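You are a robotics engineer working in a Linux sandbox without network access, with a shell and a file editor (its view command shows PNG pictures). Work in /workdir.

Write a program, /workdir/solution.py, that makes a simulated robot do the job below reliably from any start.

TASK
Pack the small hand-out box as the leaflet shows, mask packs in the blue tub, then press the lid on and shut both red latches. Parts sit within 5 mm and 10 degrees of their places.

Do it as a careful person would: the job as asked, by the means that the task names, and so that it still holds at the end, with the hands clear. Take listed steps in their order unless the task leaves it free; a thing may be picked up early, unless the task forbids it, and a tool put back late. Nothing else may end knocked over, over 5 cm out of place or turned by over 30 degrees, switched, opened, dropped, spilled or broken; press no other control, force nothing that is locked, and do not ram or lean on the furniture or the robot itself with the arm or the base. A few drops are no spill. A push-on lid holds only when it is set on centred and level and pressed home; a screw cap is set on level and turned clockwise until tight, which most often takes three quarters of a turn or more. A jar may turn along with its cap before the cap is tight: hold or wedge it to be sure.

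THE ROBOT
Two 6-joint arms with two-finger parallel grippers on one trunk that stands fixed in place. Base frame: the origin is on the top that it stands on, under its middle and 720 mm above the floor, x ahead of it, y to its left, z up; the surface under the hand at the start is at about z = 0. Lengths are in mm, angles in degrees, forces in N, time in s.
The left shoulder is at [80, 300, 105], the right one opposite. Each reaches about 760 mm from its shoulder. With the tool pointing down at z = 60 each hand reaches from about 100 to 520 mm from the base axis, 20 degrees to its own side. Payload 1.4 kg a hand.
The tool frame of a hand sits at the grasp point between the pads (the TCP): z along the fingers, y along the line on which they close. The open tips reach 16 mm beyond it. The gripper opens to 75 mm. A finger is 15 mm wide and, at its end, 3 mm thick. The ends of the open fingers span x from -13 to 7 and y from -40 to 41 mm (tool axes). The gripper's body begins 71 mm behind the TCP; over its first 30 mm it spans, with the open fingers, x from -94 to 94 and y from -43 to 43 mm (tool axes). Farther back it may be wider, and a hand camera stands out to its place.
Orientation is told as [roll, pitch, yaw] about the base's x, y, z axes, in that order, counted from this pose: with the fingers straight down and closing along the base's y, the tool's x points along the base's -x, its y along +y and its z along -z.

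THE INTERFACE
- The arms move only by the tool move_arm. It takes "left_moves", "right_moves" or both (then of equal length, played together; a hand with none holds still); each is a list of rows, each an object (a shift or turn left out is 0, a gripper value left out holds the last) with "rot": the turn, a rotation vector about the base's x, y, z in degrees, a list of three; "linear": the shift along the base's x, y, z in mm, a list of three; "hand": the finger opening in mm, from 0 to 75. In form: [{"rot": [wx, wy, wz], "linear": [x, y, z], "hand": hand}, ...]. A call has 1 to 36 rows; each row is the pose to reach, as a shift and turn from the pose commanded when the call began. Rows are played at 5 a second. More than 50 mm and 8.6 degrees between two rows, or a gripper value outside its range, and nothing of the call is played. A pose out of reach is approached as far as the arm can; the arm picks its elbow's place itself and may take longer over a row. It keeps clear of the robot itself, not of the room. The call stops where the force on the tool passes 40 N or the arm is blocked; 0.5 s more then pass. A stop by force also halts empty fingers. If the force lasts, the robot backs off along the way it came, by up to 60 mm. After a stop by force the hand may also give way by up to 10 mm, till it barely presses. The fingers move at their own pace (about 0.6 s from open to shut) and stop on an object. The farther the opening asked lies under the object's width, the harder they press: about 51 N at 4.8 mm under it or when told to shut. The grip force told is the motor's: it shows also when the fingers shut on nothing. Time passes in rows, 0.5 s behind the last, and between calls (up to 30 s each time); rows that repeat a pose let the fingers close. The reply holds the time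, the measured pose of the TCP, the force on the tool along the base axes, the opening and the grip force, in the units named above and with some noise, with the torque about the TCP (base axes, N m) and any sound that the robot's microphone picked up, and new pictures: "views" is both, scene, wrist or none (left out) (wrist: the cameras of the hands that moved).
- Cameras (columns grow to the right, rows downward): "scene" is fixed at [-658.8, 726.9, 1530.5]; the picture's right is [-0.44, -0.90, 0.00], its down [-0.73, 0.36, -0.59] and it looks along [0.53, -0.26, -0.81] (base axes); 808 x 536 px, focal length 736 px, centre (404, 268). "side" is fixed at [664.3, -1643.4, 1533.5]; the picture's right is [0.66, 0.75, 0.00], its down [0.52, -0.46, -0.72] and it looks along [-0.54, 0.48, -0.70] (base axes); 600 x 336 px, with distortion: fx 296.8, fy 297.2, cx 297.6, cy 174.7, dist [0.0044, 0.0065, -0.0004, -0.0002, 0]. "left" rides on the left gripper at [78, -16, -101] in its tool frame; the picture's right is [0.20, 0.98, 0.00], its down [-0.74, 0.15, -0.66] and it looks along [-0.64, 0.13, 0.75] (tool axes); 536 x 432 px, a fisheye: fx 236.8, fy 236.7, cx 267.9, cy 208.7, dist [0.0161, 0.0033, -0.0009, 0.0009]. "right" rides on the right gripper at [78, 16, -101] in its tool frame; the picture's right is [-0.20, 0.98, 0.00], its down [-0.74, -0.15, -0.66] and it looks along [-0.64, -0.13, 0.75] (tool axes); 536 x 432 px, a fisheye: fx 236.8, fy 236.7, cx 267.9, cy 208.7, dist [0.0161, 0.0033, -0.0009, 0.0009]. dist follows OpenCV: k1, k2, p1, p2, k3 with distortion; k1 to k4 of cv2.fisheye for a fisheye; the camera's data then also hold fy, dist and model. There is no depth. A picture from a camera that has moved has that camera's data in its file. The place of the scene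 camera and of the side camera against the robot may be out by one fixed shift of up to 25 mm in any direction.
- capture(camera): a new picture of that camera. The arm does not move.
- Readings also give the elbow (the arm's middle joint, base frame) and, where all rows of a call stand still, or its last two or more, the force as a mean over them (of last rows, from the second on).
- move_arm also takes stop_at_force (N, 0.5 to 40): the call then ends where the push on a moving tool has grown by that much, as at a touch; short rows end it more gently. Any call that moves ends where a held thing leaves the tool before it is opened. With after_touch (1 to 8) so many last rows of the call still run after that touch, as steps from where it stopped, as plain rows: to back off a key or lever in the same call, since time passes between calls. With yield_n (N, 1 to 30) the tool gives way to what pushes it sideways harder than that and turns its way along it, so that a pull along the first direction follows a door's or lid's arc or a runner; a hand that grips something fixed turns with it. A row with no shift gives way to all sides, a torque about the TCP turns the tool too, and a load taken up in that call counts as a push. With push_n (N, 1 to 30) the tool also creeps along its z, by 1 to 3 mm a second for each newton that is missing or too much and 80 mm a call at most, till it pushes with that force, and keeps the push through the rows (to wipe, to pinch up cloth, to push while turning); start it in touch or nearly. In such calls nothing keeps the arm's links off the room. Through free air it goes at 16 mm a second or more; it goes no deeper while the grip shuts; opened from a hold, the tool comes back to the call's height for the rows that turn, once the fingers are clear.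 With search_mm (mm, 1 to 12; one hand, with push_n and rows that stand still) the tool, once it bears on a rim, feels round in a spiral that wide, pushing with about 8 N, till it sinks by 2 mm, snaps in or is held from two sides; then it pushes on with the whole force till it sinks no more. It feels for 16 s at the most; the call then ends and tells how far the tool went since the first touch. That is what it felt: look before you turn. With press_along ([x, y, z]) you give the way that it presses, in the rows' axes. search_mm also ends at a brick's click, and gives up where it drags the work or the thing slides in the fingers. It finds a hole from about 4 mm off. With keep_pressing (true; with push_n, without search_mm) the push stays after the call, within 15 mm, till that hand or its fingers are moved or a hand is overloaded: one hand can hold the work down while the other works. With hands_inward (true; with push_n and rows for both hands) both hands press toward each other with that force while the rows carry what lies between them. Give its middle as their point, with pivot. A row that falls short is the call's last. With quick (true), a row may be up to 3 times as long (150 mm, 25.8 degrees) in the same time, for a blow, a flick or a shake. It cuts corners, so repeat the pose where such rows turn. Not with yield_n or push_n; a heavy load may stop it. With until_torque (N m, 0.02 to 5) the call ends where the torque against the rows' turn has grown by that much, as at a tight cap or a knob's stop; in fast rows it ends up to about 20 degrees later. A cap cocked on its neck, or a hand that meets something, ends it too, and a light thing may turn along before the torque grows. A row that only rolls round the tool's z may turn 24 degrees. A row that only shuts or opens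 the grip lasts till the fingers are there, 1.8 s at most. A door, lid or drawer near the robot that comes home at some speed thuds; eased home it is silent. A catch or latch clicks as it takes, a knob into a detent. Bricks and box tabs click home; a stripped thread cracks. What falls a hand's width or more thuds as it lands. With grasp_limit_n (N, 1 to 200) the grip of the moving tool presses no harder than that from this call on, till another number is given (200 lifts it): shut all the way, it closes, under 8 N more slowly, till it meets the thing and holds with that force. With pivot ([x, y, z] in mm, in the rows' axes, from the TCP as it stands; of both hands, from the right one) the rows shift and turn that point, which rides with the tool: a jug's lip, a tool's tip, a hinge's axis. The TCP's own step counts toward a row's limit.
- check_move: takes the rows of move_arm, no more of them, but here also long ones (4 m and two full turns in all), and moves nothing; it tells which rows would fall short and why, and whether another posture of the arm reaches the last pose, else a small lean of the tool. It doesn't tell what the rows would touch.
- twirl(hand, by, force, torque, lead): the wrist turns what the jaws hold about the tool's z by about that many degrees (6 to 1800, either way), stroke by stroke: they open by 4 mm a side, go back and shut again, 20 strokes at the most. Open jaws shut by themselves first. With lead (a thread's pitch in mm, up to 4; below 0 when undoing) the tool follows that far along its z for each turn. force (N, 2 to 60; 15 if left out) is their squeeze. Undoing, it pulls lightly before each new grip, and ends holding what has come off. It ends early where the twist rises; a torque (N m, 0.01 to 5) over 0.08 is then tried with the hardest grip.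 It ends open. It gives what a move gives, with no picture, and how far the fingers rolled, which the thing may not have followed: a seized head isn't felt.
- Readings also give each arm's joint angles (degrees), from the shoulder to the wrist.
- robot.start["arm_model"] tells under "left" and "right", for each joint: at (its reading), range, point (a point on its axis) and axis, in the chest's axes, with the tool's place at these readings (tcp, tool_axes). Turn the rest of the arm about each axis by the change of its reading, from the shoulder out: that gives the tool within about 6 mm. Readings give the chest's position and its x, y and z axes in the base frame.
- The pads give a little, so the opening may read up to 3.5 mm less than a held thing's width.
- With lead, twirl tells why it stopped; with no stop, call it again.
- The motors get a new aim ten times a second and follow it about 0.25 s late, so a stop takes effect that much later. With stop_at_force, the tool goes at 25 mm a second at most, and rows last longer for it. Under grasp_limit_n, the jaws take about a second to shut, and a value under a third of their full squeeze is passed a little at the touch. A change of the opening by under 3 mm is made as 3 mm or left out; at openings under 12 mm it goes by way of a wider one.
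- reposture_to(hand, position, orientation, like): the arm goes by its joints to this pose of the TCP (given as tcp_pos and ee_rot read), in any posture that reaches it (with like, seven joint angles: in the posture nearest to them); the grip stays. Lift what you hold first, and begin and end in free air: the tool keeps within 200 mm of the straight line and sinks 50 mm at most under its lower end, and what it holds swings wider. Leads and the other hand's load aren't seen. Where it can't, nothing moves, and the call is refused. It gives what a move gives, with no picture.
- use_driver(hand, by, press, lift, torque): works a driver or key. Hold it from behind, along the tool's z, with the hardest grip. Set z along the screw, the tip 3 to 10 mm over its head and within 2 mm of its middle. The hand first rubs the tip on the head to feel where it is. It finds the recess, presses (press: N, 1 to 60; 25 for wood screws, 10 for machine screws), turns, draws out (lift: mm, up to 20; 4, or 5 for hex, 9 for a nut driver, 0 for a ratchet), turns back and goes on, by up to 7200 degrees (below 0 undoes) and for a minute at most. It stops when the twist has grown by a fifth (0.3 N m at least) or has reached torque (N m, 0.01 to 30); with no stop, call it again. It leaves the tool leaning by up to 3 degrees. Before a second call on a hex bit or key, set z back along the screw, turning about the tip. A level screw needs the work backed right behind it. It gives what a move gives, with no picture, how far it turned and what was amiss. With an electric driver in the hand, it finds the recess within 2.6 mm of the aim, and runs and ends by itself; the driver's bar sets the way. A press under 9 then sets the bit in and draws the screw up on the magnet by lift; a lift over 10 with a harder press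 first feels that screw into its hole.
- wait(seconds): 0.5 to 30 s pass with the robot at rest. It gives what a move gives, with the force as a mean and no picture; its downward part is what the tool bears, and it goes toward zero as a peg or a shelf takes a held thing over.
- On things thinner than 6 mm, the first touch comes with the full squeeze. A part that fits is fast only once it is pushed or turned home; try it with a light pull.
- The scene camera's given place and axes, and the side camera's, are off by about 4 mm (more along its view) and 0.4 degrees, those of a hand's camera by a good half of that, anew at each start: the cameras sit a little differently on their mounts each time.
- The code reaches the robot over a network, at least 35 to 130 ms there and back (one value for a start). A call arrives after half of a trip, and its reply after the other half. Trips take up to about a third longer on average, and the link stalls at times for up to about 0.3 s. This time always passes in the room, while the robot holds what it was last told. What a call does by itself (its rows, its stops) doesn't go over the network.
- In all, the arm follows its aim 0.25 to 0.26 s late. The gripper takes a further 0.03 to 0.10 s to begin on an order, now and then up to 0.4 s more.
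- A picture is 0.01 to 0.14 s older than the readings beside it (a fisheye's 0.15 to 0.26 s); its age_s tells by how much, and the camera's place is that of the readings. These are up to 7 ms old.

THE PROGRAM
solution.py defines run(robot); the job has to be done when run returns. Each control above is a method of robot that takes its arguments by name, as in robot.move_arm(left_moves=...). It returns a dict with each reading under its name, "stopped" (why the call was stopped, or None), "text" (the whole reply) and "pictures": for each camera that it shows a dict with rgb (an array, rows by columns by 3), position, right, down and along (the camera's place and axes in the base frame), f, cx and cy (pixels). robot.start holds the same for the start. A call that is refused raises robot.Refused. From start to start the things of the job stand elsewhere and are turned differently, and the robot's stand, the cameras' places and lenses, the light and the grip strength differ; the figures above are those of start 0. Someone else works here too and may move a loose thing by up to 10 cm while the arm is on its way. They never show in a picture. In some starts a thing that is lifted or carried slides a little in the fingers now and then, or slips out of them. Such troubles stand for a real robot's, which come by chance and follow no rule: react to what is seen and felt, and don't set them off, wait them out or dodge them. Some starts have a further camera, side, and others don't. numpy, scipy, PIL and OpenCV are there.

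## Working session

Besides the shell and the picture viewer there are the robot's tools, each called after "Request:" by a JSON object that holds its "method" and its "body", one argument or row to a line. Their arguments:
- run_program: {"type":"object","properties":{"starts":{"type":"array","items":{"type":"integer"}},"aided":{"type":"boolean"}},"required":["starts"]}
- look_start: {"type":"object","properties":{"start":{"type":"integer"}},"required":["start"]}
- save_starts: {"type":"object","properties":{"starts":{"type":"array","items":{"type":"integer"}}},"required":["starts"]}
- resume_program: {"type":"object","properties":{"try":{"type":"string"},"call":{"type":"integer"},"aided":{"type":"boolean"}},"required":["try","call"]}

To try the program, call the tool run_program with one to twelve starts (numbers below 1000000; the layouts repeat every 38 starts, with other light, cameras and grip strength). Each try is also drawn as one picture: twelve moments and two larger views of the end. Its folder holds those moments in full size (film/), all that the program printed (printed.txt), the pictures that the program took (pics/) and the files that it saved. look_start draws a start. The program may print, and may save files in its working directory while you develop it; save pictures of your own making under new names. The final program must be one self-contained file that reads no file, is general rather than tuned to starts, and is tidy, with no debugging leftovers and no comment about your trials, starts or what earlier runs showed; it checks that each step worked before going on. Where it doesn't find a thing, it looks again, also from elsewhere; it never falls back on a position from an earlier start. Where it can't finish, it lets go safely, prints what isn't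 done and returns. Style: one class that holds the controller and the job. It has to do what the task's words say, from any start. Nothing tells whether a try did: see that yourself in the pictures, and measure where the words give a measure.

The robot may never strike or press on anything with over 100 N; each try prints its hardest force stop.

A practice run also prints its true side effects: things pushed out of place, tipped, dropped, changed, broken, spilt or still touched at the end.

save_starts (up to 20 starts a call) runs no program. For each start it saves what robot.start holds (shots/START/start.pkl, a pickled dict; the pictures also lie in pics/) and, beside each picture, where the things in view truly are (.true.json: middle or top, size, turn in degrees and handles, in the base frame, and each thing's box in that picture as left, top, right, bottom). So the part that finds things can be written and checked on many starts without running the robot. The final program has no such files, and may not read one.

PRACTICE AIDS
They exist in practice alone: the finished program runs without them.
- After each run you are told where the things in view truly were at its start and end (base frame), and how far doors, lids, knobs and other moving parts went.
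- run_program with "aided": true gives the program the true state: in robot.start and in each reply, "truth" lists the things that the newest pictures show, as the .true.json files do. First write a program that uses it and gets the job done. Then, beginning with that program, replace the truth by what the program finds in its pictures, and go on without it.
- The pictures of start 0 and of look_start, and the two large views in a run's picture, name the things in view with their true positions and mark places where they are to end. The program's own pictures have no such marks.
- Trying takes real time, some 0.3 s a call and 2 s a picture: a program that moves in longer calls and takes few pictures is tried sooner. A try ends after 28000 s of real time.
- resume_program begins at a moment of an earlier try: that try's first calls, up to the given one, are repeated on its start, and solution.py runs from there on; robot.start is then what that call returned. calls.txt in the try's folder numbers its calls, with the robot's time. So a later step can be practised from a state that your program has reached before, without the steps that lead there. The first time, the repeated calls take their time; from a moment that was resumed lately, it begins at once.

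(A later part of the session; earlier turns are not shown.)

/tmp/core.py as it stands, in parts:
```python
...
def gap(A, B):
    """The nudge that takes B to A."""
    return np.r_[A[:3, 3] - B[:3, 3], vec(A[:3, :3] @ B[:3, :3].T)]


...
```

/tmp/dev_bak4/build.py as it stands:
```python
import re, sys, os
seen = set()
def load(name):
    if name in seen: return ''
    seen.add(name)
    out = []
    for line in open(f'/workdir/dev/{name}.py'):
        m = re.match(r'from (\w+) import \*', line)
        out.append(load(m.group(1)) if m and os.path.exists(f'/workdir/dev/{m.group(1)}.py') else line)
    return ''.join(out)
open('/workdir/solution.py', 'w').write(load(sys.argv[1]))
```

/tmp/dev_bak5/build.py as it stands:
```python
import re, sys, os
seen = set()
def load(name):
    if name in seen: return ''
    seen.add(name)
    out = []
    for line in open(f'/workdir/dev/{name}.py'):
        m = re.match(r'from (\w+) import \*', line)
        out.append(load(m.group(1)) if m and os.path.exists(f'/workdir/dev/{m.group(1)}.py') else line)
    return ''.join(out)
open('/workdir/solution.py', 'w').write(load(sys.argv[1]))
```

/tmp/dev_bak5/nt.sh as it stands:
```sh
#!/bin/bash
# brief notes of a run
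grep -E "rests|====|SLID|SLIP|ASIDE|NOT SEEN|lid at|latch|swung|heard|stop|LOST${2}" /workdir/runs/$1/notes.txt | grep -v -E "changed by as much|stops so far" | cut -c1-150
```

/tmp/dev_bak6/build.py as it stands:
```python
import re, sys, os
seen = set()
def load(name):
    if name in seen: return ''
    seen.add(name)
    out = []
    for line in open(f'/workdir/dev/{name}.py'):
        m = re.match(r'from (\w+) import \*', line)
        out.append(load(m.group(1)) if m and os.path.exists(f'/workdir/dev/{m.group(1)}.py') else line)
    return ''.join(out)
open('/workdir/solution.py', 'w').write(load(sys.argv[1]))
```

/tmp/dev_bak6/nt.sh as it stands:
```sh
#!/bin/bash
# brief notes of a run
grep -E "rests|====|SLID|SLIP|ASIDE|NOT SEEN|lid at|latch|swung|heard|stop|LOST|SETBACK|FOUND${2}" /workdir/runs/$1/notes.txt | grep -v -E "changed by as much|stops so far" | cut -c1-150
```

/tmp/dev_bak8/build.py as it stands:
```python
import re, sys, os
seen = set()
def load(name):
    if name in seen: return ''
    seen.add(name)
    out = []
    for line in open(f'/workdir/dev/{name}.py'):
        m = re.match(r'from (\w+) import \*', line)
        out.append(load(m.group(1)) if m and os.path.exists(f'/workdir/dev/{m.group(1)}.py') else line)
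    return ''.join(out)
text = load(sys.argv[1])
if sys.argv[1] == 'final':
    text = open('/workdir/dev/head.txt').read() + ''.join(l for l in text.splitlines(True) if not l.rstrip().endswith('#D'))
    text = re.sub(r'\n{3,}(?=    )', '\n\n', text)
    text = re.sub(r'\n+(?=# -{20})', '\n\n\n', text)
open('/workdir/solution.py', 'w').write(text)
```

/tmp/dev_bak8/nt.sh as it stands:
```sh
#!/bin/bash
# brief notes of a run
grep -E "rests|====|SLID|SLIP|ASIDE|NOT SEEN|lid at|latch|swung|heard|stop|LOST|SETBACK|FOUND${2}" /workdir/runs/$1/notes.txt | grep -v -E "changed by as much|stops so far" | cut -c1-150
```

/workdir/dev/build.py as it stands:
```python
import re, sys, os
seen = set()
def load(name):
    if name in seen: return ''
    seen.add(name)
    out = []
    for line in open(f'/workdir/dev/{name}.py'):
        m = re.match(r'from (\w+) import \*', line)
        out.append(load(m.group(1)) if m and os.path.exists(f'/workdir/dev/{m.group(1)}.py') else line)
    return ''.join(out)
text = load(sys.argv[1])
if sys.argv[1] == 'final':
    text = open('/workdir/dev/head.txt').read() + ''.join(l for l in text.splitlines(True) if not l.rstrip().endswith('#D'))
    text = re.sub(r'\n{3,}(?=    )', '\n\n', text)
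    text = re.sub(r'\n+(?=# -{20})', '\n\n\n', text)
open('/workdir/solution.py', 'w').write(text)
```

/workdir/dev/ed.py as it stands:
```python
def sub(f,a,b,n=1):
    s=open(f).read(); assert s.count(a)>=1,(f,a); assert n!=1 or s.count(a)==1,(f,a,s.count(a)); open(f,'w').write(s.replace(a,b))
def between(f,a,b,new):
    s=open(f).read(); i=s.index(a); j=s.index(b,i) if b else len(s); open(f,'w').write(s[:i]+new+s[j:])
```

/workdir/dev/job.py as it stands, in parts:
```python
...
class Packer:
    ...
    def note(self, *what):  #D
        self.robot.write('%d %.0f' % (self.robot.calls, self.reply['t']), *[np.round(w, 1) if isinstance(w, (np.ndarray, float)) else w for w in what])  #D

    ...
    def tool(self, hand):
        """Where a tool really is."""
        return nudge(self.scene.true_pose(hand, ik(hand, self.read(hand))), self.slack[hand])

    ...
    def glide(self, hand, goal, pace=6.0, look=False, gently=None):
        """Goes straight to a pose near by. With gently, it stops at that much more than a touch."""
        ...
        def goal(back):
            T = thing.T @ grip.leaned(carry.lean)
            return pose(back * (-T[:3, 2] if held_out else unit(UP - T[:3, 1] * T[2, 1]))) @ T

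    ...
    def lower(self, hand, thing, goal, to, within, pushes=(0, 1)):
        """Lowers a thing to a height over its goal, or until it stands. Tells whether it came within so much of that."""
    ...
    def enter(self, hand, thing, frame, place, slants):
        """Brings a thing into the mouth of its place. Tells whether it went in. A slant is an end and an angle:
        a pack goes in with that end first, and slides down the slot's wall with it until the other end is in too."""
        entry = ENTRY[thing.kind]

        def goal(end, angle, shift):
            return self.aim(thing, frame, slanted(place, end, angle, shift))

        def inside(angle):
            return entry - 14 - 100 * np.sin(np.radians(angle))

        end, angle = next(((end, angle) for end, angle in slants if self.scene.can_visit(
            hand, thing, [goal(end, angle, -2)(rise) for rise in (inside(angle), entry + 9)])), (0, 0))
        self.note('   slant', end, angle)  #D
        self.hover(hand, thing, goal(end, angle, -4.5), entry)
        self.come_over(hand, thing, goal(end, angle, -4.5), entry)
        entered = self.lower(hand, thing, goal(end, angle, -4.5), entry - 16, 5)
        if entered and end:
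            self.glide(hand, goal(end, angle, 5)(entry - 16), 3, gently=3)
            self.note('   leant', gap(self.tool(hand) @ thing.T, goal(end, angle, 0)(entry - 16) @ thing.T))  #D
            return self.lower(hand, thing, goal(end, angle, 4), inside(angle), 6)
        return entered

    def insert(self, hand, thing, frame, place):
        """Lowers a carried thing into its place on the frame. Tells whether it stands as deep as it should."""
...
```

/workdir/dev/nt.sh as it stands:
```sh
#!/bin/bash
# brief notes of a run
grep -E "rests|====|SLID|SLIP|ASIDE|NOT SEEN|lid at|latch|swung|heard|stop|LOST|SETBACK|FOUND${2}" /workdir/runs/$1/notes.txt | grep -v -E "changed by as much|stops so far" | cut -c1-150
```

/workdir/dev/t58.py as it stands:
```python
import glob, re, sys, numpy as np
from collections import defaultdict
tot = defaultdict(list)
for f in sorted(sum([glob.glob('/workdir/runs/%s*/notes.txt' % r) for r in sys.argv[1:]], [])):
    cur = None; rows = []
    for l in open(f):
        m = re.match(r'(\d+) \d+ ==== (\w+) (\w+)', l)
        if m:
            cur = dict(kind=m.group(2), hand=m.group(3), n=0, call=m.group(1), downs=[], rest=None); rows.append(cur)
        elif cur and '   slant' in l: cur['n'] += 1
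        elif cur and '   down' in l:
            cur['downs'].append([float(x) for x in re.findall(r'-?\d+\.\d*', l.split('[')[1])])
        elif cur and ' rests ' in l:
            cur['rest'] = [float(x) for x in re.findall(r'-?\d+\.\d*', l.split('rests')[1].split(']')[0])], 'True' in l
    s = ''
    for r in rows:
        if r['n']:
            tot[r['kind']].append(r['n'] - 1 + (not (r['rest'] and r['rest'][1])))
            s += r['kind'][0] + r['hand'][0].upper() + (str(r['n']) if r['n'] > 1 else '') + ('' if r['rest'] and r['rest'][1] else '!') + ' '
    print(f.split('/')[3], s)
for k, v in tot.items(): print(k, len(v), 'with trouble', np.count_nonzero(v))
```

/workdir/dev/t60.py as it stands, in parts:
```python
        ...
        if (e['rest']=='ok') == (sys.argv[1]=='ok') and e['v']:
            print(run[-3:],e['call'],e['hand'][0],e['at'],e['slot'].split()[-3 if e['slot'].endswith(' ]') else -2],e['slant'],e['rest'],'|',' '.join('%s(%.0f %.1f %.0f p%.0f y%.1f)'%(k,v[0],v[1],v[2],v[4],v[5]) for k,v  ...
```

```bash
cd /workdir/dev; cat > e.py <<'EOF'
from ed import *
sub('job.py', "            return self.lower(hand, thing, goal(end, angle, 4), inside(angle), 6)\n", """            self.lower(hand, thing, goal(end, angle, 4), inside(angle), 6)
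            self.glide(hand, goal(end, 0, 7)(inside(angle)), 3, gently=3)
            self.note('   leant', gap(self.tool(hand) @ thing.T, goal(end, 0, 0)(inside(angle)) @ thing.T))  #D
""")
sub('job.py', "and slides down the slot's wall with it until the other end is in too.", "slides down the slot's wall with it until the other end is in too, and is levelled.")
EOF
PYTHONPATH=. python3 e.py; sed -i "s/e\['v'\]\[:4\]/e['v'][:6]/" t60.py; echo '{"minutes":45}' > conf.json; python3 build.py devrun
```

```text
(no output)
```

Request:
{"method": "run_program", "body": {
  "starts": [130,131,132,133,134,135,136,137]
}}

```text
start 130: the program ran to its end; ended at 898 s after 307 calls; force stops 0; side effects: none; picture: runs/038_start130/film.png
truly, at the start (base frame, mm): hand-out box middle [316.0, 125.0, 38.0], turned -104.0 degrees; mask tub middle [569.0, 137.0, 22.0], turned 178.0 degrees; face mask pack middle [358.0, 344.0, 28.0], turned -3.0 degrees; pocket wipes pack middle [453.0, -180.0, 28.0], turned -70.0 degrees; pocket gel bottle middle [535.0, -34.0, 33.0], turned -101.0 degrees; face mask pack middle [408.0, 469.0, 28.0], turned 69.0 degrees; pocket wipes pack middle [343.0, -185.0, 28.0], turned 15.0 degrees; pocket gel bottle middle [520.0, -224.0, 33.0], turned 117.0 degrees; face mask pack middle [139.0, 416.0, 28.0], turned -48.0 degrees; pocket wipes pack middle [498.0, -97.0, 28.0], turned -3.0 degrees; pocket gel bottle middle [536.0, -366.0, 33.0], turned -76.0 degrees; face mask pack middle [378.0, 623.0, 28.0], turned 30.0 degrees; pocket wipes pack middle [432.0, -295.0, 28.0], turned -20.0 degrees; pocket gel bottle middle [164.0, -116.0, 33.0], turned 70.0 degrees; face mask pack middle [267.0, 443.0, 28.0],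 turned 28.0 degrees; pocket wipes pack middle [265.0, -337.0, 28.0], turned -54.0 degrees
truly, at the end (base frame, mm): hand-out box middle [313.0, 126.0, 38.0], turned -105.0 degrees; mask tub middle [332.0, 203.0, 26.0], turned -105.0 degrees; face mask pack middle [265.0, 220.0, 36.0], turned -105.0 degrees; pocket wipes pack middle [369.0, 75.0, 32.0], turned 75.0 degrees; pocket gel bottle middle [353.0, 10.0, 37.0], turned -53.0 degrees; face mask pack middle [330.0, 202.0, 36.0], turned -105.0 degrees; pocket wipes pack middle [272.0, 100.0, 32.0], turned 74.0 degrees; pocket gel bottle middle [287.0, 27.0, 37.0], turned 180.0 degrees; face mask pack middle [363.0, 194.0, 36.0], turned 75.0 degrees; pocket wipes pack middle [337.0, 83.0, 32.0], turned 75.0 degrees; pocket gel bottle middle [320.0, 18.0, 37.0], turned 70.0 degrees; face mask pack middle [397.0, 186.0, 36.0], turned -105.0 degrees; pocket wipes pack middle [238.0, 109.0, 32.0], turned 75.0 degrees; pocket gel bottle middle [254.0, 35.0, 37.0], turned 42.0 degrees; face mask pack middle [298.0, 212.0, 36.0], turned -105.0 degrees; pocket wipes pack middle [303.0, 92.0, 32.0], turned 76.0 degrees
The box is packed and shut.

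start 131: the program ran to its end; ended at 910 s after 309 calls; force stops 0; side effects: none; picture: runs/038_start131/film.png
truly, at the start (base frame, mm): hand-out box middle [334.0, -9.0, 38.0], turned -99.0 degrees; mask tub middle [602.0, 55.0, 22.0], turned -121.0 degrees; face mask pack middle [357.0, 246.0, 28.0], turned 108.0 degrees; pocket wipes pack middle [237.0, -522.0, 28.0], turned -164.0 degrees; pocket gel bottle middle [543.0, -77.0, 33.0], turned 162.0 degrees; face mask pack middle [190.0, 219.0, 28.0], turned -6.0 degrees; pocket wipes pack middle [410.0, -298.0, 28.0], turned 32.0 degrees; pocket gel bottle middle [520.0, -199.0, 33.0], turned -159.0 degrees; face mask pack middle [340.0, 386.0, 28.0], turned 170.0 degrees; pocket wipes pack middle [514.0, -384.0, 28.0], turned -118.0 degrees; pocket gel bottle middle [377.0, -222.0, 33.0], turned 22.0 degrees; face mask pack middle [367.0, 475.0, 28.0], turned -108.0 degrees; pocket wipes pack middle [301.0, -413.0, 28.0], turned -177.0 degrees; pocket gel bottle middle [246.0, -310.0, 33.0], turned 151.0 degrees; face mask pack middle [205.0, 487.0, 28.0], turned 148.0 degrees; pocket wipes pack middle [443.0, -510.0, 28.0], turned 85.0 degrees
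truly, at the end (base frame, mm): hand-out box middle [334.0, -3.0, 38.0], turned -100.0 degrees; mask tub middle [347.0, 77.0, 26.0], turned 80.0 degrees; face mask pack middle [380.0, 70.0, 36.0], turned 81.0 degrees; pocket wipes pack middle [362.0, -40.0, 32.0], turned -100.0 degrees; pocket gel bottle middle [384.0, -115.0, 37.0], turned 138.0 degrees; face mask pack middle [413.0, 65.0, 36.0], turned 81.0 degrees; pocket wipes pack middle [328.0, -34.0, 32.0], turned 80.0 degrees; pocket gel bottle middle [317.0, -103.0, 37.0], turned -79.0 degrees; face mask pack middle [312.0, 82.0, 36.0], turned 81.0 degrees; pocket wipes pack middle [396.0, -45.0, 32.0], turned -100.0 degrees; pocket gel bottle middle [249.0, -94.0, 37.0], turned 86.0 degrees; face mask pack middle [347.0, 75.0, 36.0], turned 80.0 degrees; pocket wipes pack middle [295.0, -29.0, 32.0], turned -100.0 degrees; pocket gel bottle middle [283.0, -99.0, 37.0], turned -94.0 degrees; face mask pack middle [279.0, 88.0, 36.0], turned 81.0 degrees; pocket wipes pack middle [261.0, -23.0, 32.0], turned -100.0 degrees
The box is packed and shut.

start 132: the program ran to its end; ended at 1268 s after 416 calls; force stops 0; side effects: none; picture: runs/038_start132/film.png
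truly, at the start (base frame, mm): hand-out box middle [280.0, -106.0, 38.0], turned 178.0 degrees; mask tub middle [642.0, -19.0, 22.0], turned 173.0 degrees; face mask pack middle [351.0, 76.0, 28.0], turned 20.0 degrees; pocket wipes pack middle [385.0, -373.0, 28.0], turned 169.0 degrees; pocket gel bottle middle [307.0, -284.0, 33.0], turned -13.0 degrees; face mask pack middle [277.0, 199.0, 28.0], turned 5.0 degrees; pocket wipes pack middle [126.0, -485.0, 28.0], turned -131.0 degrees; pocket gel bottle middle [509.0, -292.0, 33.0], turned -56.0 degrees; face mask pack middle [338.0, 243.0, 28.0], turned 0.0 degrees; pocket wipes pack middle [513.0, -180.0, 28.0], turned 79.0 degrees; pocket gel bottle middle [538.0, -499.0, 33.0], turned -89.0 degrees; face mask pack middle [343.0, 292.0, 28.0], turned -3.0 degrees; pocket wipes pack middle [221.0, -342.0, 28.0], turned -94.0 degrees; pocket gel bottle middle [518.0, -618.0, 33.0], turned -114.0 degrees; face mask pack middle [208.0, 311.0, 28.0], turned -173.0 degrees; pocket wipes pack middle [420.0, -613.0, 28.0], turned 54.0 degrees
truly, at the end (base frame, mm): hand-out box middle [285.0, -102.0, 38.0], turned 177.0 degrees; mask tub middle [366.0, -107.0, 26.0], turned 178.0 degrees; face mask pack middle [363.0, -142.0, 36.0], turned -2.0 degrees; pocket wipes pack middle [250.0, -169.0, 32.0], turned -2.0 degrees; pocket gel bottle middle [179.0, -165.0, 37.0], turned -20.0 degrees; face mask pack middle [369.0, -38.0, 36.0], turned -2.0 degrees; pocket wipes pack middle [251.0, -135.0, 32.0], turned -2.0 degrees; pocket gel bottle middle [181.0, -97.0, 37.0], turned 35.0 degrees; face mask pack middle [368.0, -74.0, 36.0], turned -2.0 degrees; pocket wipes pack middle [253.0, -101.0, 32.0], turned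 -3.0 degrees; pocket gel bottle middle [182.0, -63.0, 37.0], turned 0.0 degrees; face mask pack middle [365.0, -107.0, 36.0], turned -2.0 degrees; pocket wipes pack middle [256.0, -32.0, 32.0], turned 177.0 degrees; pocket gel bottle middle [185.0, -29.0, 37.0], turned 2.0 degrees; face mask pack middle [365.0, -176.0, 36.0], turned -2.0 degrees; pocket wipes pack middle [254.0, -66.0, 32.0], turned 178.0 degrees
Setback: a mask slipped out of the fingers
Setback: a wipes slipped out of the fingers
Setback: a wipes slipped out of the fingers
Setback: the wipes is not where it was
Setback: a wipes slipped out of the fingers
The box is packed and shut.

start 133: the program ran to its end; ended at 869 s after 292 calls; force stops 0; side effects: none; picture: runs/038_start133/film.png
truly, at the start (base frame, mm): hand-out box middle [264.0, 137.0, 38.0], turned -95.0 degrees; mask tub middle [565.0, 207.0, 22.0], turned 86.0 degrees; face mask pack middle [105.0, 438.0, 28.0], turned -69.0 degrees; pocket wipes pack middle [390.0, -119.0, 28.0], turned 109.0 degrees; pocket gel bottle middle [465.0, -14.0, 33.0], turned -8.0 degrees; face mask pack middle [326.0, 356.0, 28.0], turned 14.0 degrees; pocket wipes pack middle [260.0, -161.0, 28.0], turned -93.0 degrees; pocket gel bottle middle [433.0, 115.0, 33.0], turned 16.0 degrees; face mask pack middle [328.0, 425.0, 28.0], turned 25.0 degrees; pocket wipes pack middle [378.0, -267.0, 28.0], turned 106.0 degrees; pocket gel bottle middle [458.0, -221.0, 33.0], turned -42.0 degrees; face mask pack middle [401.0, 690.0, 28.0], turned -1.0 degrees; pocket wipes pack middle [322.0, -423.0, 28.0], turned -143.0 degrees; pocket gel bottle middle [449.0, -373.0, 33.0], turned 87.0 degrees; face mask pack middle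 [316.0, 542.0, 28.0], turned 40.0 degrees; pocket wipes pack middle [200.0, -321.0, 28.0], turned 115.0 degrees
truly, at the end (base frame, mm): hand-out box middle [263.0, 139.0, 38.0], turned -95.0 degrees; mask tub middle [268.0, 219.0, 26.0], turned 84.0 degrees; face mask pack middle [336.0, 212.0, 36.0], turned 84.0 degrees; pocket wipes pack middle [328.0, 98.0, 32.0], turned 84.0 degrees; pocket gel bottle middle [185.0, 44.0, 37.0], turned 48.0 degrees; face mask pack middle [268.0, 218.0, 36.0], turned -96.0 degrees; pocket wipes pack middle [226.0, 108.0, 32.0], turned -95.0 degrees; pocket gel bottle middle [218.0, 40.0, 37.0], turned -50.0 degrees; face mask pack middle [302.0, 214.0, 36.0], turned -96.0 degrees; pocket wipes pack middle [293.0, 102.0, 32.0], turned -96.0 degrees; pocket gel bottle middle [286.0, 35.0, 37.0], turned 27.0 degrees; face mask pack middle [200.0, 225.0, 36.0], turned -96.0 degrees; pocket wipes pack middle [192.0, 115.0, 32.0], turned -97.0 degrees; pocket gel bottle middle [253.0, 36.0, 37.0], turned 173.0 degrees; face mask pack middle [234.0, 222.0, 36.0], turned -96.0 degrees; pocket wipes pack middle [259.0, 105.0, 32.0], turned -96.0 degrees
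The box is packed and shut.

start 134: the program ran to its end; ended at 857 s after 302 calls; force stops 0; side effects: none; picture: runs/038_start134/film.png
truly, at the start (base frame, mm): hand-out box middle [316.0, 189.0, 38.0], turned -98.0 degrees; mask tub middle [587.0, 245.0, 22.0], turned 155.0 degrees; face mask pack middle [223.0, 619.0, 28.0], turned -14.0 degrees; pocket wipes pack middle [226.0, -133.0, 28.0], turned 118.0 degrees; pocket gel bottle middle [371.0, -48.0, 33.0], turned 118.0 degrees; face mask pack middle [316.0, 430.0, 28.0], turned 4.0 degrees; pocket wipes pack middle [555.0, -9.0, 28.0], turned -94.0 degrees; pocket gel bottle middle [547.0, -274.0, 33.0], turned -159.0 degrees; face mask pack middle [240.0, 513.0, 28.0], turned -28.0 degrees; pocket wipes pack middle [523.0, -177.0, 28.0], turned 94.0 degrees; pocket gel bottle middle [399.0, -156.0, 33.0], turned 0.0 degrees; face mask pack middle [387.0, 544.0, 28.0], turned 63.0 degrees; pocket wipes pack middle [468.0, -333.0, 28.0], turned -69.0 degrees; pocket gel bottle middle [443.0, -90.0, 33.0], turned 124.0 degrees; face mask pack middle [328.0, 686.0, 28.0], turned 5.0 degrees; pocket wipes pack middle [248.0, -304.0, 28.0], turned 98.0 degrees
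truly, at the end (base frame, mm): hand-out box middle [311.0, 189.0, 38.0], turned -98.0 degrees; mask tub middle [320.0, 269.0, 26.0], turned -97.0 degrees; face mask pack middle [354.0, 263.0, 36.0], turned -97.0 degrees; pocket wipes pack middle [273.0, 163.0, 32.0], turned 82.0 degrees; face mask pack middle [286.0, 273.0, 36.0], turned -97.0 degrees; pocket wipes pack middle [373.0, 149.0, 32.0], turned -98.0 degrees; face mask pack middle [320.0, 269.0, 36.0], turned -97.0 degrees; pocket wipes pack middle [340.0, 153.0, 32.0], turned 82.0 degrees; face mask pack middle [252.0, 278.0, 36.0], turned 83.0 degrees; pocket wipes pack middle [238.0, 165.0, 32.0], turned 83.0 degrees; face mask pack middle [388.0, 262.0, 36.0], turned 83.0 degrees; pocket wipes pack middle [306.0, 156.0, 32.0], turned -98.0 degrees; pocket gel bottle middle [230.0, 96.0, 37.0], turned -135.0 degrees; hand-out box lid middle [311.0, 189.0, 88.0], turned 82.0 degrees; left red latch middle [332.0, 346.0, 75.0], turned to 0.0 degrees (shut 0.0, open 100.0); right red latch middle [291.0, 32.0, 75.0], turned to -0.0 degrees (shut 0.0, open 100.0)
truly, parts that move: left red latch turns from 0 (shut) to 100 (open) degrees: 0 at the start, 0 to 0 on the way, 0 at the end; right red latch turns from 0 (shut) to 100 (open) degrees: -0 at the start, -0 to -0 on the way, -0 at the end
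The box is packed and shut.

start 135: the program ran to its end; ended at 892 s after 314 calls; force stops 0; side effects: none; picture: runs/038_start135/film.png
truly, at the start (base frame, mm): hand-out box middle [340.0, 200.0, 38.0], turned -90.0 degrees; mask tub middle [586.0, 233.0, 22.0], turned 53.0 degrees; face mask pack middle [318.0, 402.0, 28.0], turned -6.0 degrees; pocket wipes pack middle [307.0, -314.0, 28.0], turned -15.0 degrees; pocket gel bottle middle [316.0, -174.0, 33.0], turned 138.0 degrees; face mask pack middle [306.0, 767.0, 28.0], turned -56.0 degrees; pocket wipes pack middle [316.0, -90.0, 28.0], turned -116.0 degrees; pocket gel bottle middle [378.0, -185.0, 33.0], turned -37.0 degrees; face mask pack middle [245.0, 542.0, 28.0], turned -7.0 degrees; pocket wipes pack middle [495.0, -162.0, 28.0], turned 70.0 degrees; pocket gel bottle middle [442.0, -77.0, 33.0], turned -179.0 degrees; face mask pack middle [384.0, 513.0, 28.0], turned -33.0 degrees; pocket wipes pack middle [182.0, -206.0, 28.0], turned 160.0 degrees; pocket gel bottle middle [402.0, 3.0, 33.0], turned -111.0 degrees; face mask pack middle [359.0, 653.0, 28.0], turned -143.0 degrees; pocket wipes pack middle [172.0, -45.0, 28.0], turned -86.0 degrees
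truly, at the end (base frame, mm): hand-out box middle [337.0, 194.0, 38.0], turned -89.0 degrees; mask tub middle [334.0, 273.0, 26.0], turned 90.0 degrees; face mask pack middle [266.0, 272.0, 36.0], turned -90.0 degrees; pocket wipes pack middle [270.0, 158.0, 32.0], turned 91.0 degrees; pocket gel bottle middle [270.0, 90.0, 37.0], turned -152.0 degrees; face mask pack middle [401.0, 272.0, 36.0], turned 90.0 degrees; pocket wipes pack middle [338.0, 162.0, 32.0], turned -90.0 degrees; pocket gel bottle middle [338.0, 91.0, 37.0], turned 29.0 degrees; face mask pack middle [299.0, 272.0, 36.0], turned -90.0 degrees; pocket wipes pack middle [405.0, 163.0, 32.0], turned 91.0 degrees; pocket gel bottle middle [373.0, 91.0, 37.0], turned -133.0 degrees; face mask pack middle [333.0, 272.0, 36.0], turned -90.0 degrees; pocket wipes pack middle [373.0, 162.0, 32.0], turned 90.0 degrees; pocket gel bottle middle [304.0, 91.0, 37.0], turned -166.0 degrees; face mask pack middle [368.0, 274.0, 36.0], turned 90.0 degrees; pocket wipes pack middle [304.0, 162.0, 32.0], turned -90.0 degrees
The box is packed and shut.

start 136: the program ran to its end; ended at 1016 s after 350 calls; force stops 0; side effects: none; picture: runs/038_start136/film.png
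truly, at the start (base frame, mm): hand-out box middle [247.0, -26.0, 38.0], turned 4.0 degrees; mask tub middle [618.0, 46.0, 22.0], turned -68.0 degrees; face mask pack middle [285.0, 261.0, 28.0], turned -25.0 degrees; pocket wipes pack middle [261.0, -225.0, 28.0], turned -81.0 degrees; pocket gel bottle middle [536.0, -152.0, 33.0], turned 143.0 degrees; face mask pack middle [290.0, 164.0, 28.0], turned 7.0 degrees; pocket wipes pack middle [414.0, -171.0, 28.0], turned 0.0 degrees; pocket gel bottle middle [499.0, -253.0, 33.0], turned 112.0 degrees; face mask pack middle [261.0, 341.0, 28.0], turned -11.0 degrees; pocket wipes pack middle [259.0, -520.0, 28.0], turned 177.0 degrees; pocket gel bottle middle [462.0, -94.0, 33.0], turned 29.0 degrees; face mask pack middle [349.0, 402.0, 28.0], turned 10.0 degrees; pocket wipes pack middle [428.0, -324.0, 28.0], turned 173.0 degrees; pocket gel bottle middle [381.0, -556.0, 33.0], turned 125.0 degrees; face mask pack middle [285.0, 522.0, 28.0], turned 131.0 degrees; pocket wipes pack middle [299.0, -394.0, 28.0], turned -16.0 degrees
truly, at the end (base frame, mm): hand-out box middle [244.0, -32.0, 38.0], turned 2.0 degrees; mask tub middle [165.0, -33.0, 26.0], turned -178.0 degrees; face mask pack middle [165.0, 2.0, 36.0], turned 2.0 degrees; pocket wipes pack middle [278.0, -100.0, 32.0], turned -178.0 degrees; pocket gel bottle middle [346.0, 39.0, 37.0], turned 144.0 degrees; face mask pack middle [168.0, -67.0, 36.0], turned 2.0 degrees; pocket wipes pack middle [275.0, 3.0, 32.0], turned 1.0 degrees; pocket gel bottle middle [348.0, -29.0, 37.0], turned 100.0 degrees; face mask pack middle [163.0, 35.0, 36.0], turned 2.0 degrees; pocket wipes pack middle [275.0, -31.0, 32.0], turned -179.0 degrees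; pocket gel bottle middle [347.0, 5.0, 37.0], turned 3.0 degrees; face mask pack middle [167.0, -33.0, 36.0], turned 2.0 degrees; pocket wipes pack middle [275.0, 37.0, 32.0], turned -178.0 degrees; pocket gel bottle middle [350.0, -96.0, 37.0], turned 172.0 degrees; face mask pack middle [169.0, -99.0, 36.0], turned 2.0 degrees; pocket wipes pack middle [277.0, -65.0, 32.0], turned 1.0 degrees
Setback: a wipes slipped out of the fingers
The box is packed and shut.

start 137: the program ran to its end; ended at 962 s after 330 calls; force stops 0; side effects: none; picture: runs/038_start137/film.png
truly, at the start (base frame, mm): hand-out box middle [296.0, 217.0, 38.0], turned -90.0 degrees; mask tub middle [607.0, 243.0, 22.0], turned -148.0 degrees; face mask pack middle [404.0, 492.0, 28.0], turned -113.0 degrees; pocket wipes pack middle [526.0, -296.0, 28.0], turned -82.0 degrees; pocket gel bottle middle [471.0, 116.0, 33.0], turned 172.0 degrees; face mask pack middle [178.0, 456.0, 28.0], turned 22.0 degrees; pocket wipes pack middle [367.0, -89.0, 28.0], turned -18.0 degrees; pocket gel bottle middle [420.0, -154.0, 33.0], turned -110.0 degrees; face mask pack middle [218.0, 612.0, 28.0], turned -94.0 degrees; pocket wipes pack middle [434.0, -362.0, 28.0], turned -13.0 degrees; pocket gel bottle middle [256.0, -143.0, 33.0], turned -36.0 degrees; face mask pack middle [309.0, 464.0, 28.0], turned 31.0 degrees; pocket wipes pack middle [146.0, -195.0, 28.0], turned 72.0 degrees; pocket gel bottle middle [350.0, 12.0, 33.0], turned 114.0 degrees; face mask pack middle [338.0, 724.0, 28.0], turned 53.0 degrees; pocket wipes pack middle [361.0, -291.0, 28.0], turned -16.0 degrees
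truly, at the end (base frame, mm): hand-out box middle [291.0, 210.0, 38.0], turned -90.0 degrees; mask tub middle [289.0, 289.0, 26.0], turned -90.0 degrees; face mask pack middle [356.0, 290.0, 36.0], turned -90.0 degrees; pocket wipes pack middle [358.0, 174.0, 32.0], turned 90.0 degrees; pocket gel bottle middle [290.0, 105.0, 37.0], turned 104.0 degrees; face mask pack middle [288.0, 288.0, 36.0], turned -90.0 degrees; pocket wipes pack middle [256.0, 177.0, 32.0], turned -90.0 degrees; pocket gel bottle middle [323.0, 108.0, 37.0], turned -35.0 degrees; face mask pack middle [254.0, 289.0, 36.0], turned 90.0 degrees; pocket wipes pack middle [292.0, 176.0, 32.0], turned 90.0 degrees; pocket gel bottle middle [358.0, 105.0, 37.0], turned -67.0 degrees; face mask pack middle [322.0, 288.0, 36.0], turned -90.0 degrees; pocket wipes pack middle [324.0, 176.0, 32.0], turned 89.0 degrees; pocket gel bottle middle [256.0, 105.0, 37.0], turned 66.0 degrees; face mask pack middle [220.0, 287.0, 36.0], turned -90.0 degrees; pocket wipes pack middle [222.0, 176.0, 32.0], turned 89.0 degrees
The box is packed and shut.
```

```bash
cd /workdir/dev; python3 t58.py 038; python3 t60.py bad 038; ./nt.sh 038_start132 | grep -v -E "rests.*True|stopped in row" | cut -c1-140 | head -50; grep -h "TEXT" ../runs/03[5-8]*/notes.txt | grep -v -E "heard: (click|snap)'\]|stops so far|changed by as much" | cut -c1-160 | cut -d' ' -f2- | sort | uniq -c | sort -rn | head
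```

```text
038_start130 tL mL mL mL mL mL wR wR wR wR wR bL bR bL bR bR 
038_start131 tR mL mL mL mL mL wR wR wR wR wR bR bR bR bR bR2 
038_start132 tR mR mL mL! mL mL mR wR! wR wR! wR wR wL wR bR bR bR bR bR 
038_start133 tL mL mL mL mL mL wR wR wR wR wR bL bR bR bR bR 
038_start134 tL mL mL mL mL mL wL wR wR wR wR bL bR bR bR bR2 
038_start135 tL mL mL mL mL mL wL wL wR wL wL bL bR bR bL bR 
038_start136 tL mL mL mL mL mL wR wR! wR wR wR wL bR bR bR bR bR 
038_start137 tL mL mL mL mL mL wL wR wR wL wR bL bR bL bR bL 
tub 8 with trouble 0
mask 41 with trouble 1
wipes 43 with trouble 3
bottle 40 with trouble 2
19 66 ==== tub right 13.8 lean 32 at [54. 72. 37.] [647.3 -18.2] -> [-79.   0.   4.] 
26 104    in hand [ 1.7 -1.7 10.3  0.2  1.2  1. ] 2.5 SLID
33 121 ==== mask right 1.7 lean 0 at [ 0.  0. 47.] [354.5  75.1] -> [ 0. 34.  3.] 
45 156 ==== mask left 3.1 lean 0 at [ 0.  0. 47.] [345.4 292. ] -> [-0. -0.  3.] 
60 202 ==== mask left 2.3 lean 0 at [ 0.  0. 47.] [280. 198.] -> [ -0. -34.   3.] 
66 TEXT ['heard: thud']
67 221 SLIPPED mask [350.6  85.2 182.8] {'thud', 'heard'}
67 221 SETBACK a mask slipped out of the fingers
73 FOUND mask [311.2 153.4  28. ] [-0.0, -0.0, 1.0] -3 []
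73 246 ==== mask left 2.4 lean 0 at [ 0.  0. 47.] [341.1 243.1] -> [  0. -34.   3.] 
86 288 ==== mask left 2.3 lean 0 at [ 0.  0. 47.] [310.9 153. ] -> [  0. -68.   3.] 
98 323 ==== mask right 9.2 lean 32 at [-17.   0.  47.] [210.1 309.6] -> [-0. 68.  3.] 
108 359    in hand [ 0.4  0.3  6.3  0.1  1.  -0. ] 17.2 SLID
115 375 ==== wipes right 1.4 lean 0 at [ 0.  0. 47.] [ 391.7 -373.8] -> [33.3 34.   4. ] 
122 392 SLIPPED wipes [ 386.1 -332.5  142.2] {'thud', 'heard'}
122 392 SETBACK a wipes slipped out of the fingers
127 FOUND wipes [ 436.8 -350.4   10.5] [-0.0, -1.0, -0.0] -14 []
127 414 ==== wipes right 1.4 lean 0 at [ 0.  0. 47.] [ 132.8 -486.3] -> [33.3 34.   4. ] 
142 461 ==== wipes right 2.1 lean 0 at [ 0.  0. 47.] [ 227.6 -343.1] -> [33.3  0.   4. ] 
149 479 SLIPPED wipes [ 253.5 -311.7  148.2] {'thud', 'heard'}
149 479 SETBACK a wipes slipped out of the fingers
154 FOUND wipes [ 220.6 -346.9   10.5] [-0.0, -1.0, 0.0] 90 []
154 504 ==== wipes right 2.5 lean 0 at [ 0.  0. 47.] [ 519.1 -180.2] -> [33.3  0.   4. ] 
169 547 ==== wipes right 2.9 lean -12 at [ 0.  0. 47.] [ 426.2 -613.2] -> [ 33.3 -34.    4. ] 
184 591 ==== pick wipes right 3.2 lean 0 at [28.  0. 28.] [ 0. -1. -0.] [ 220.9 -348.5   10.5]
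190 611 ==== pass 4.2 [17.  0. 47.] 0.0 [252.9 -18.3 159. ] [-0.4  0.5  0.8]
208 668 rests [ -9.9 118.5  -3.7] 27.5 False ([14], 0.71, 45)
208 668 ==== wipes left 2.3 lean 0 at [ 0.  0. 47.] [247.7  81.1] -> [ 33.3 -68.    4. ] 
223 707 ==== pick wipes right 3.4 lean 0 at [-28.   0.  28.] [ 0. -1. -0.] [ 436.7 -351.2   10.6]
226 720 look [-0.   0.  -0.1  0.  -0.1 -0. ] wi0.00/179 LOST
226 720 SETBACK the wipes is not where it was
231 FOUND wipes [ 405.7 -276.    10.5] [-0.0, -1.0, -0.0] -15 []
231 743 ==== pick wipes right 3.5 lean 0 at [-28.   0.  28.] [ 0. -1. -0.] [ 405.7 -276.    10.5]
236 760 ==== pass 4.2 [17.  0. 47.] -0.2 [264.   47.9 159. ] [-0.4  0.5  0.8]
238 764 SLIPPED wipes [ 436.1 -267.1  110.9] {'thud', 'heard'}
238 764 SETBACK a wipes slipped out of the fingers
243 FOUND wipes [ 411.1 -274.5   10.5] [-0.0, -1.0, 0.0] -15 []
243 785 ==== pick wipes right 3.3 lean 0 at [-28.   0.  28.] [ 0. -1. -0.] [ 411.1 -274.5   10.5]
248 804 ==== pass 4.3 [17.  0. 47.] -0.2 [264.   47.9 159. ] [-0.4  0.5  0.8]
267 861 rests [-47.3 157.2  -3.9] 31.5 False ([45], 0.93, 87)
267 861 ==== wipes right 2.4 lean 0 at [ 0.  0. 47.] [210.9 118.9] -> [33.3 68.   4. ] 
283 906 ==== bottle right 1.6 lean 0 at [ 0.  0. 58.] [ 313.8 -284.4] -> [103.2  68.    4. ] 
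295 937 ==== bottle right 1.7 lean 0 at [ 0.  0. 58.] [ 390.  -427.5] -> [103.2  34.    4. ] 
301 957    in hand [ 2.5 -0.1 11.6  0.   1.7  0. ] 17.9 SLID
307 972 ==== bottle right 1.9 lean 0 at [ 0.  0. 58.] [ 516.1 -291.2] -> [103.2  -0.    4. ] 
319 1006 ==== bottle right 2.5 lean 0 at [ 0.  0. 58.] [ 545.9 -498.7] -> [103.2 -34.    4. ] 
331 1042 ==== bottle right 2.9 lean 0 at [ 0.  0. 58.] [ 525.5 -617.7] -> [103.2 -68.    4. ] 
344 1082 ==== lid left 2.8 lean 0 at [ 0.  0. 31.] [607.9 302.4] -> [ 0.   0.  70.2] 
351 1107    in hand [ 1.8  0.1  4.9  0.2 -1.3  0.1] 17.6 SLID
356 1126    lid at 0 [ 0.9 -0.5  3.1 -0.5 -0.3 -0.1]
      1 TEXT ['heard: thud']
```

```bash
cd /workdir/dev; cat conf.json; ls; python3 build.py final; wc -l ../solution.py; grep -n "#D\|notes\|conf" ../solution.py | head; awk 'length>120' ../solution.py | head
```

```text
{"minutes":45}
G.pkl
a.py
all3.sh
ba0.py
ba1.py
build.py
cam.py
conf.json
core.py
devrun.py
e.py
ed.py
err1.py
ex1.py
ex2.py
ex3.py
ex4.py
ex5.py
ex6.py
ex7.py
ex8.py
final.py
find.py
fing.py
geo.py
gfit.py
head.txt
job.py
kin.py
lg.py
lids.pkl
lk.py
nt.sh
o1.txt
o2.txt
pk.py
plan.py
replay.py
run1.py
run2.py
run3.py
s3.pkl
see.py
shapes.py
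solution_031.txt
t1.py
t10.py
t11.py
t12.py
t13.py
t14.py
t15.py
t16.py
t17.py
t18.py
t19.py
t2.py
t20.py
t21.py
t22.py
t23.py
t24.py
t25.py
t26.py
t27.py
t28.py
t29.py
t3.py
t30.py
t31.py
t32.py
t33.py
t34.py
t35.py
t36.py
t37.py
t38.py
t39.py
t4.py
t40.py
t41.py
t42.py
t43.py
t44.py
t45.py
t46.py
t47.py
t48.py
t49.py
t5.py
t50.py
t51.py
t52.py
t53.py
t54.py
t55.py
t56.py
t57.py
t58.py
t59.py
t6.py
t60.py
t7.py
t8.py
t9.py
tv.py
vis.py
vw.py
2373 ../solution.py
    return np.degrees(np.stack([-s * yaw, lean, fore - lean, pitch - fore, s * roll, s * turn], -1)) + (0, 0, 90, 90, 90, 0)
LATCH = [slab(-1.5, 27.7, -35, 35, -1.5, 1.5), slab(25.2, 27.7, -33.3, 33.3, 0, 17.8), slab(24.9, 27.4, -21.6, 21.6, -11.2, 0)]
OPEN_LATCH = np.array([[x, s * y, z] for x, y, z in ((158, 33.8, 59), (184.5, 33.8, 51.7), (190, 29.6, 68.3)) for s in (1, -1)])
    'wipes': [outline(BLUE, *[rounded(45.7 - i, 10 - i, 4.5 - i, z, 3) for i, z in ((4, 0), (0, 4), (0, 53.5), (4, 57.5))]),
              *[outline(ORANGE, rounded(30.2, 16.7, 6, y, 3)[:, [0, 2, 1]] + (0, 0, 28.6), facing=(0, 1, 0)) for y in (-10.5, 10.5)]],
            *[outline(LIGHT, corners(slab(-121.8, 121.8, y - 7.6, y + 7.6, 8, 8))) for y in (-76.6, -40.8, 40.8, 76.6)]],
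            *[slab(-20, 120, y - 3.5, y + 3.5, 0, 22) for y in RIBS], slab(157, 191, -35, 35, 51, 70), slab(-191, -157, -35, 35, 51, 70)],
    'tub': [slab(-56, -52, -95, 95, 0, 44), slab(52, 56, -95, 95, 0, 44), slab(-56, 56, -95, -91, 0, 44), slab(-56, 56, 91, 95, 0, 44),
BOUNDS = {kind: np.array([np.min(SOLIDS[kind] + CLEAR_SOLIDS.get(kind, []), (0, 1)), np.max(SOLIDS[kind] + CLEAR_SOLIDS.get(kind, []), (0, 1))])
        for V in [finger(self.width, s, k) for s in (1, -1) for k in range(3)] + [corners(slab(-90, 10, -48, 48, -75, -60))]:
```

```bash
cd /workdir; awk 'length>120' solution.py | wc -l; awk '{print length}' solution.py | sort -n | tail -3; python3 -m pyflakes solution.py 2>&1 | head; grep -n "^class \|^def " solution.py | wc -l; grep -n "^class " solution.py; grep -n "print(" solution.py; grep -n "open(" solution.py; sed -n 1,60p solution.py
```

```text
103
144
144
145
python3.13: No module named pyflakes
75
326:class Shot:
440:class Thing:
468:class Scene:
834:class Finder(Scene):
1148:class Grip:
1219:class Room:
1307:class Carry:
1319:class Planner(Finder):
1667:class Setback(Exception):
1695:class Packer:
2358:            print('Setback:', why)
2369:        print('Not done: ' + ', '.join(self.missing()) if self.missing() else 'The box is packed and shut.')
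"""Packs the hand-out box: the tub, the mask packs, the wipes and the bottles; then the lid and its two latches.

The hand cameras keep one estimate of where the things are and of how the arms differ from their readings. Each step
is chosen from that estimate and checked by grip width, sound or a new picture. What is missing is looked for.
Lengths are in mm, angles in degrees, forces in N.
"""
import re
from collections import Counter

import cv2
import numpy as np
from scipy.spatial import ConvexHull
from scipy.spatial.transform import Rotation


# ---------------------------------------------------------------- poses (mm, degrees)

DOWN = np.diag([-1.0, 1.0, -1.0])
UP = np.array([0.0, 0.0, 1.0])


def rx(a):
    c, s = np.cos(np.radians(a)), np.sin(np.radians(a))
    return np.array([[1, 0, 0], [0, c, -s], [0, s, c]])


def ry(a):
    c, s = np.cos(np.radians(a)), np.sin(np.radians(a))
    return np.array([[c, 0, s], [0, 1, 0], [-s, 0, c]])


def rz(a):
    c, s = np.cos(np.radians(a)), np.sin(np.radians(a))
    return np.array([[c, -s, 0], [s, c, 0], [0, 0, 1]])


def rotv(v):
    return cv2.Rodrigues(np.radians(np.asarray(v, float)))[0]


def vec(R):
    return np.degrees(Rotation.from_matrix(R).as_rotvec())


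def pose(p=(0, 0, 0), R=None):
    T = np.eye(4)
    T[:3, 3] = p
    if R is not None:
        T[:3, :3] = R
    return T


def flat(x, y, yaw, z=0.0):
    return pose((x, y, z), rz(yaw))


def inv(T):
    return pose(-T[:3, :3].T @ T[:3, 3], T[:3, :3].T)
```

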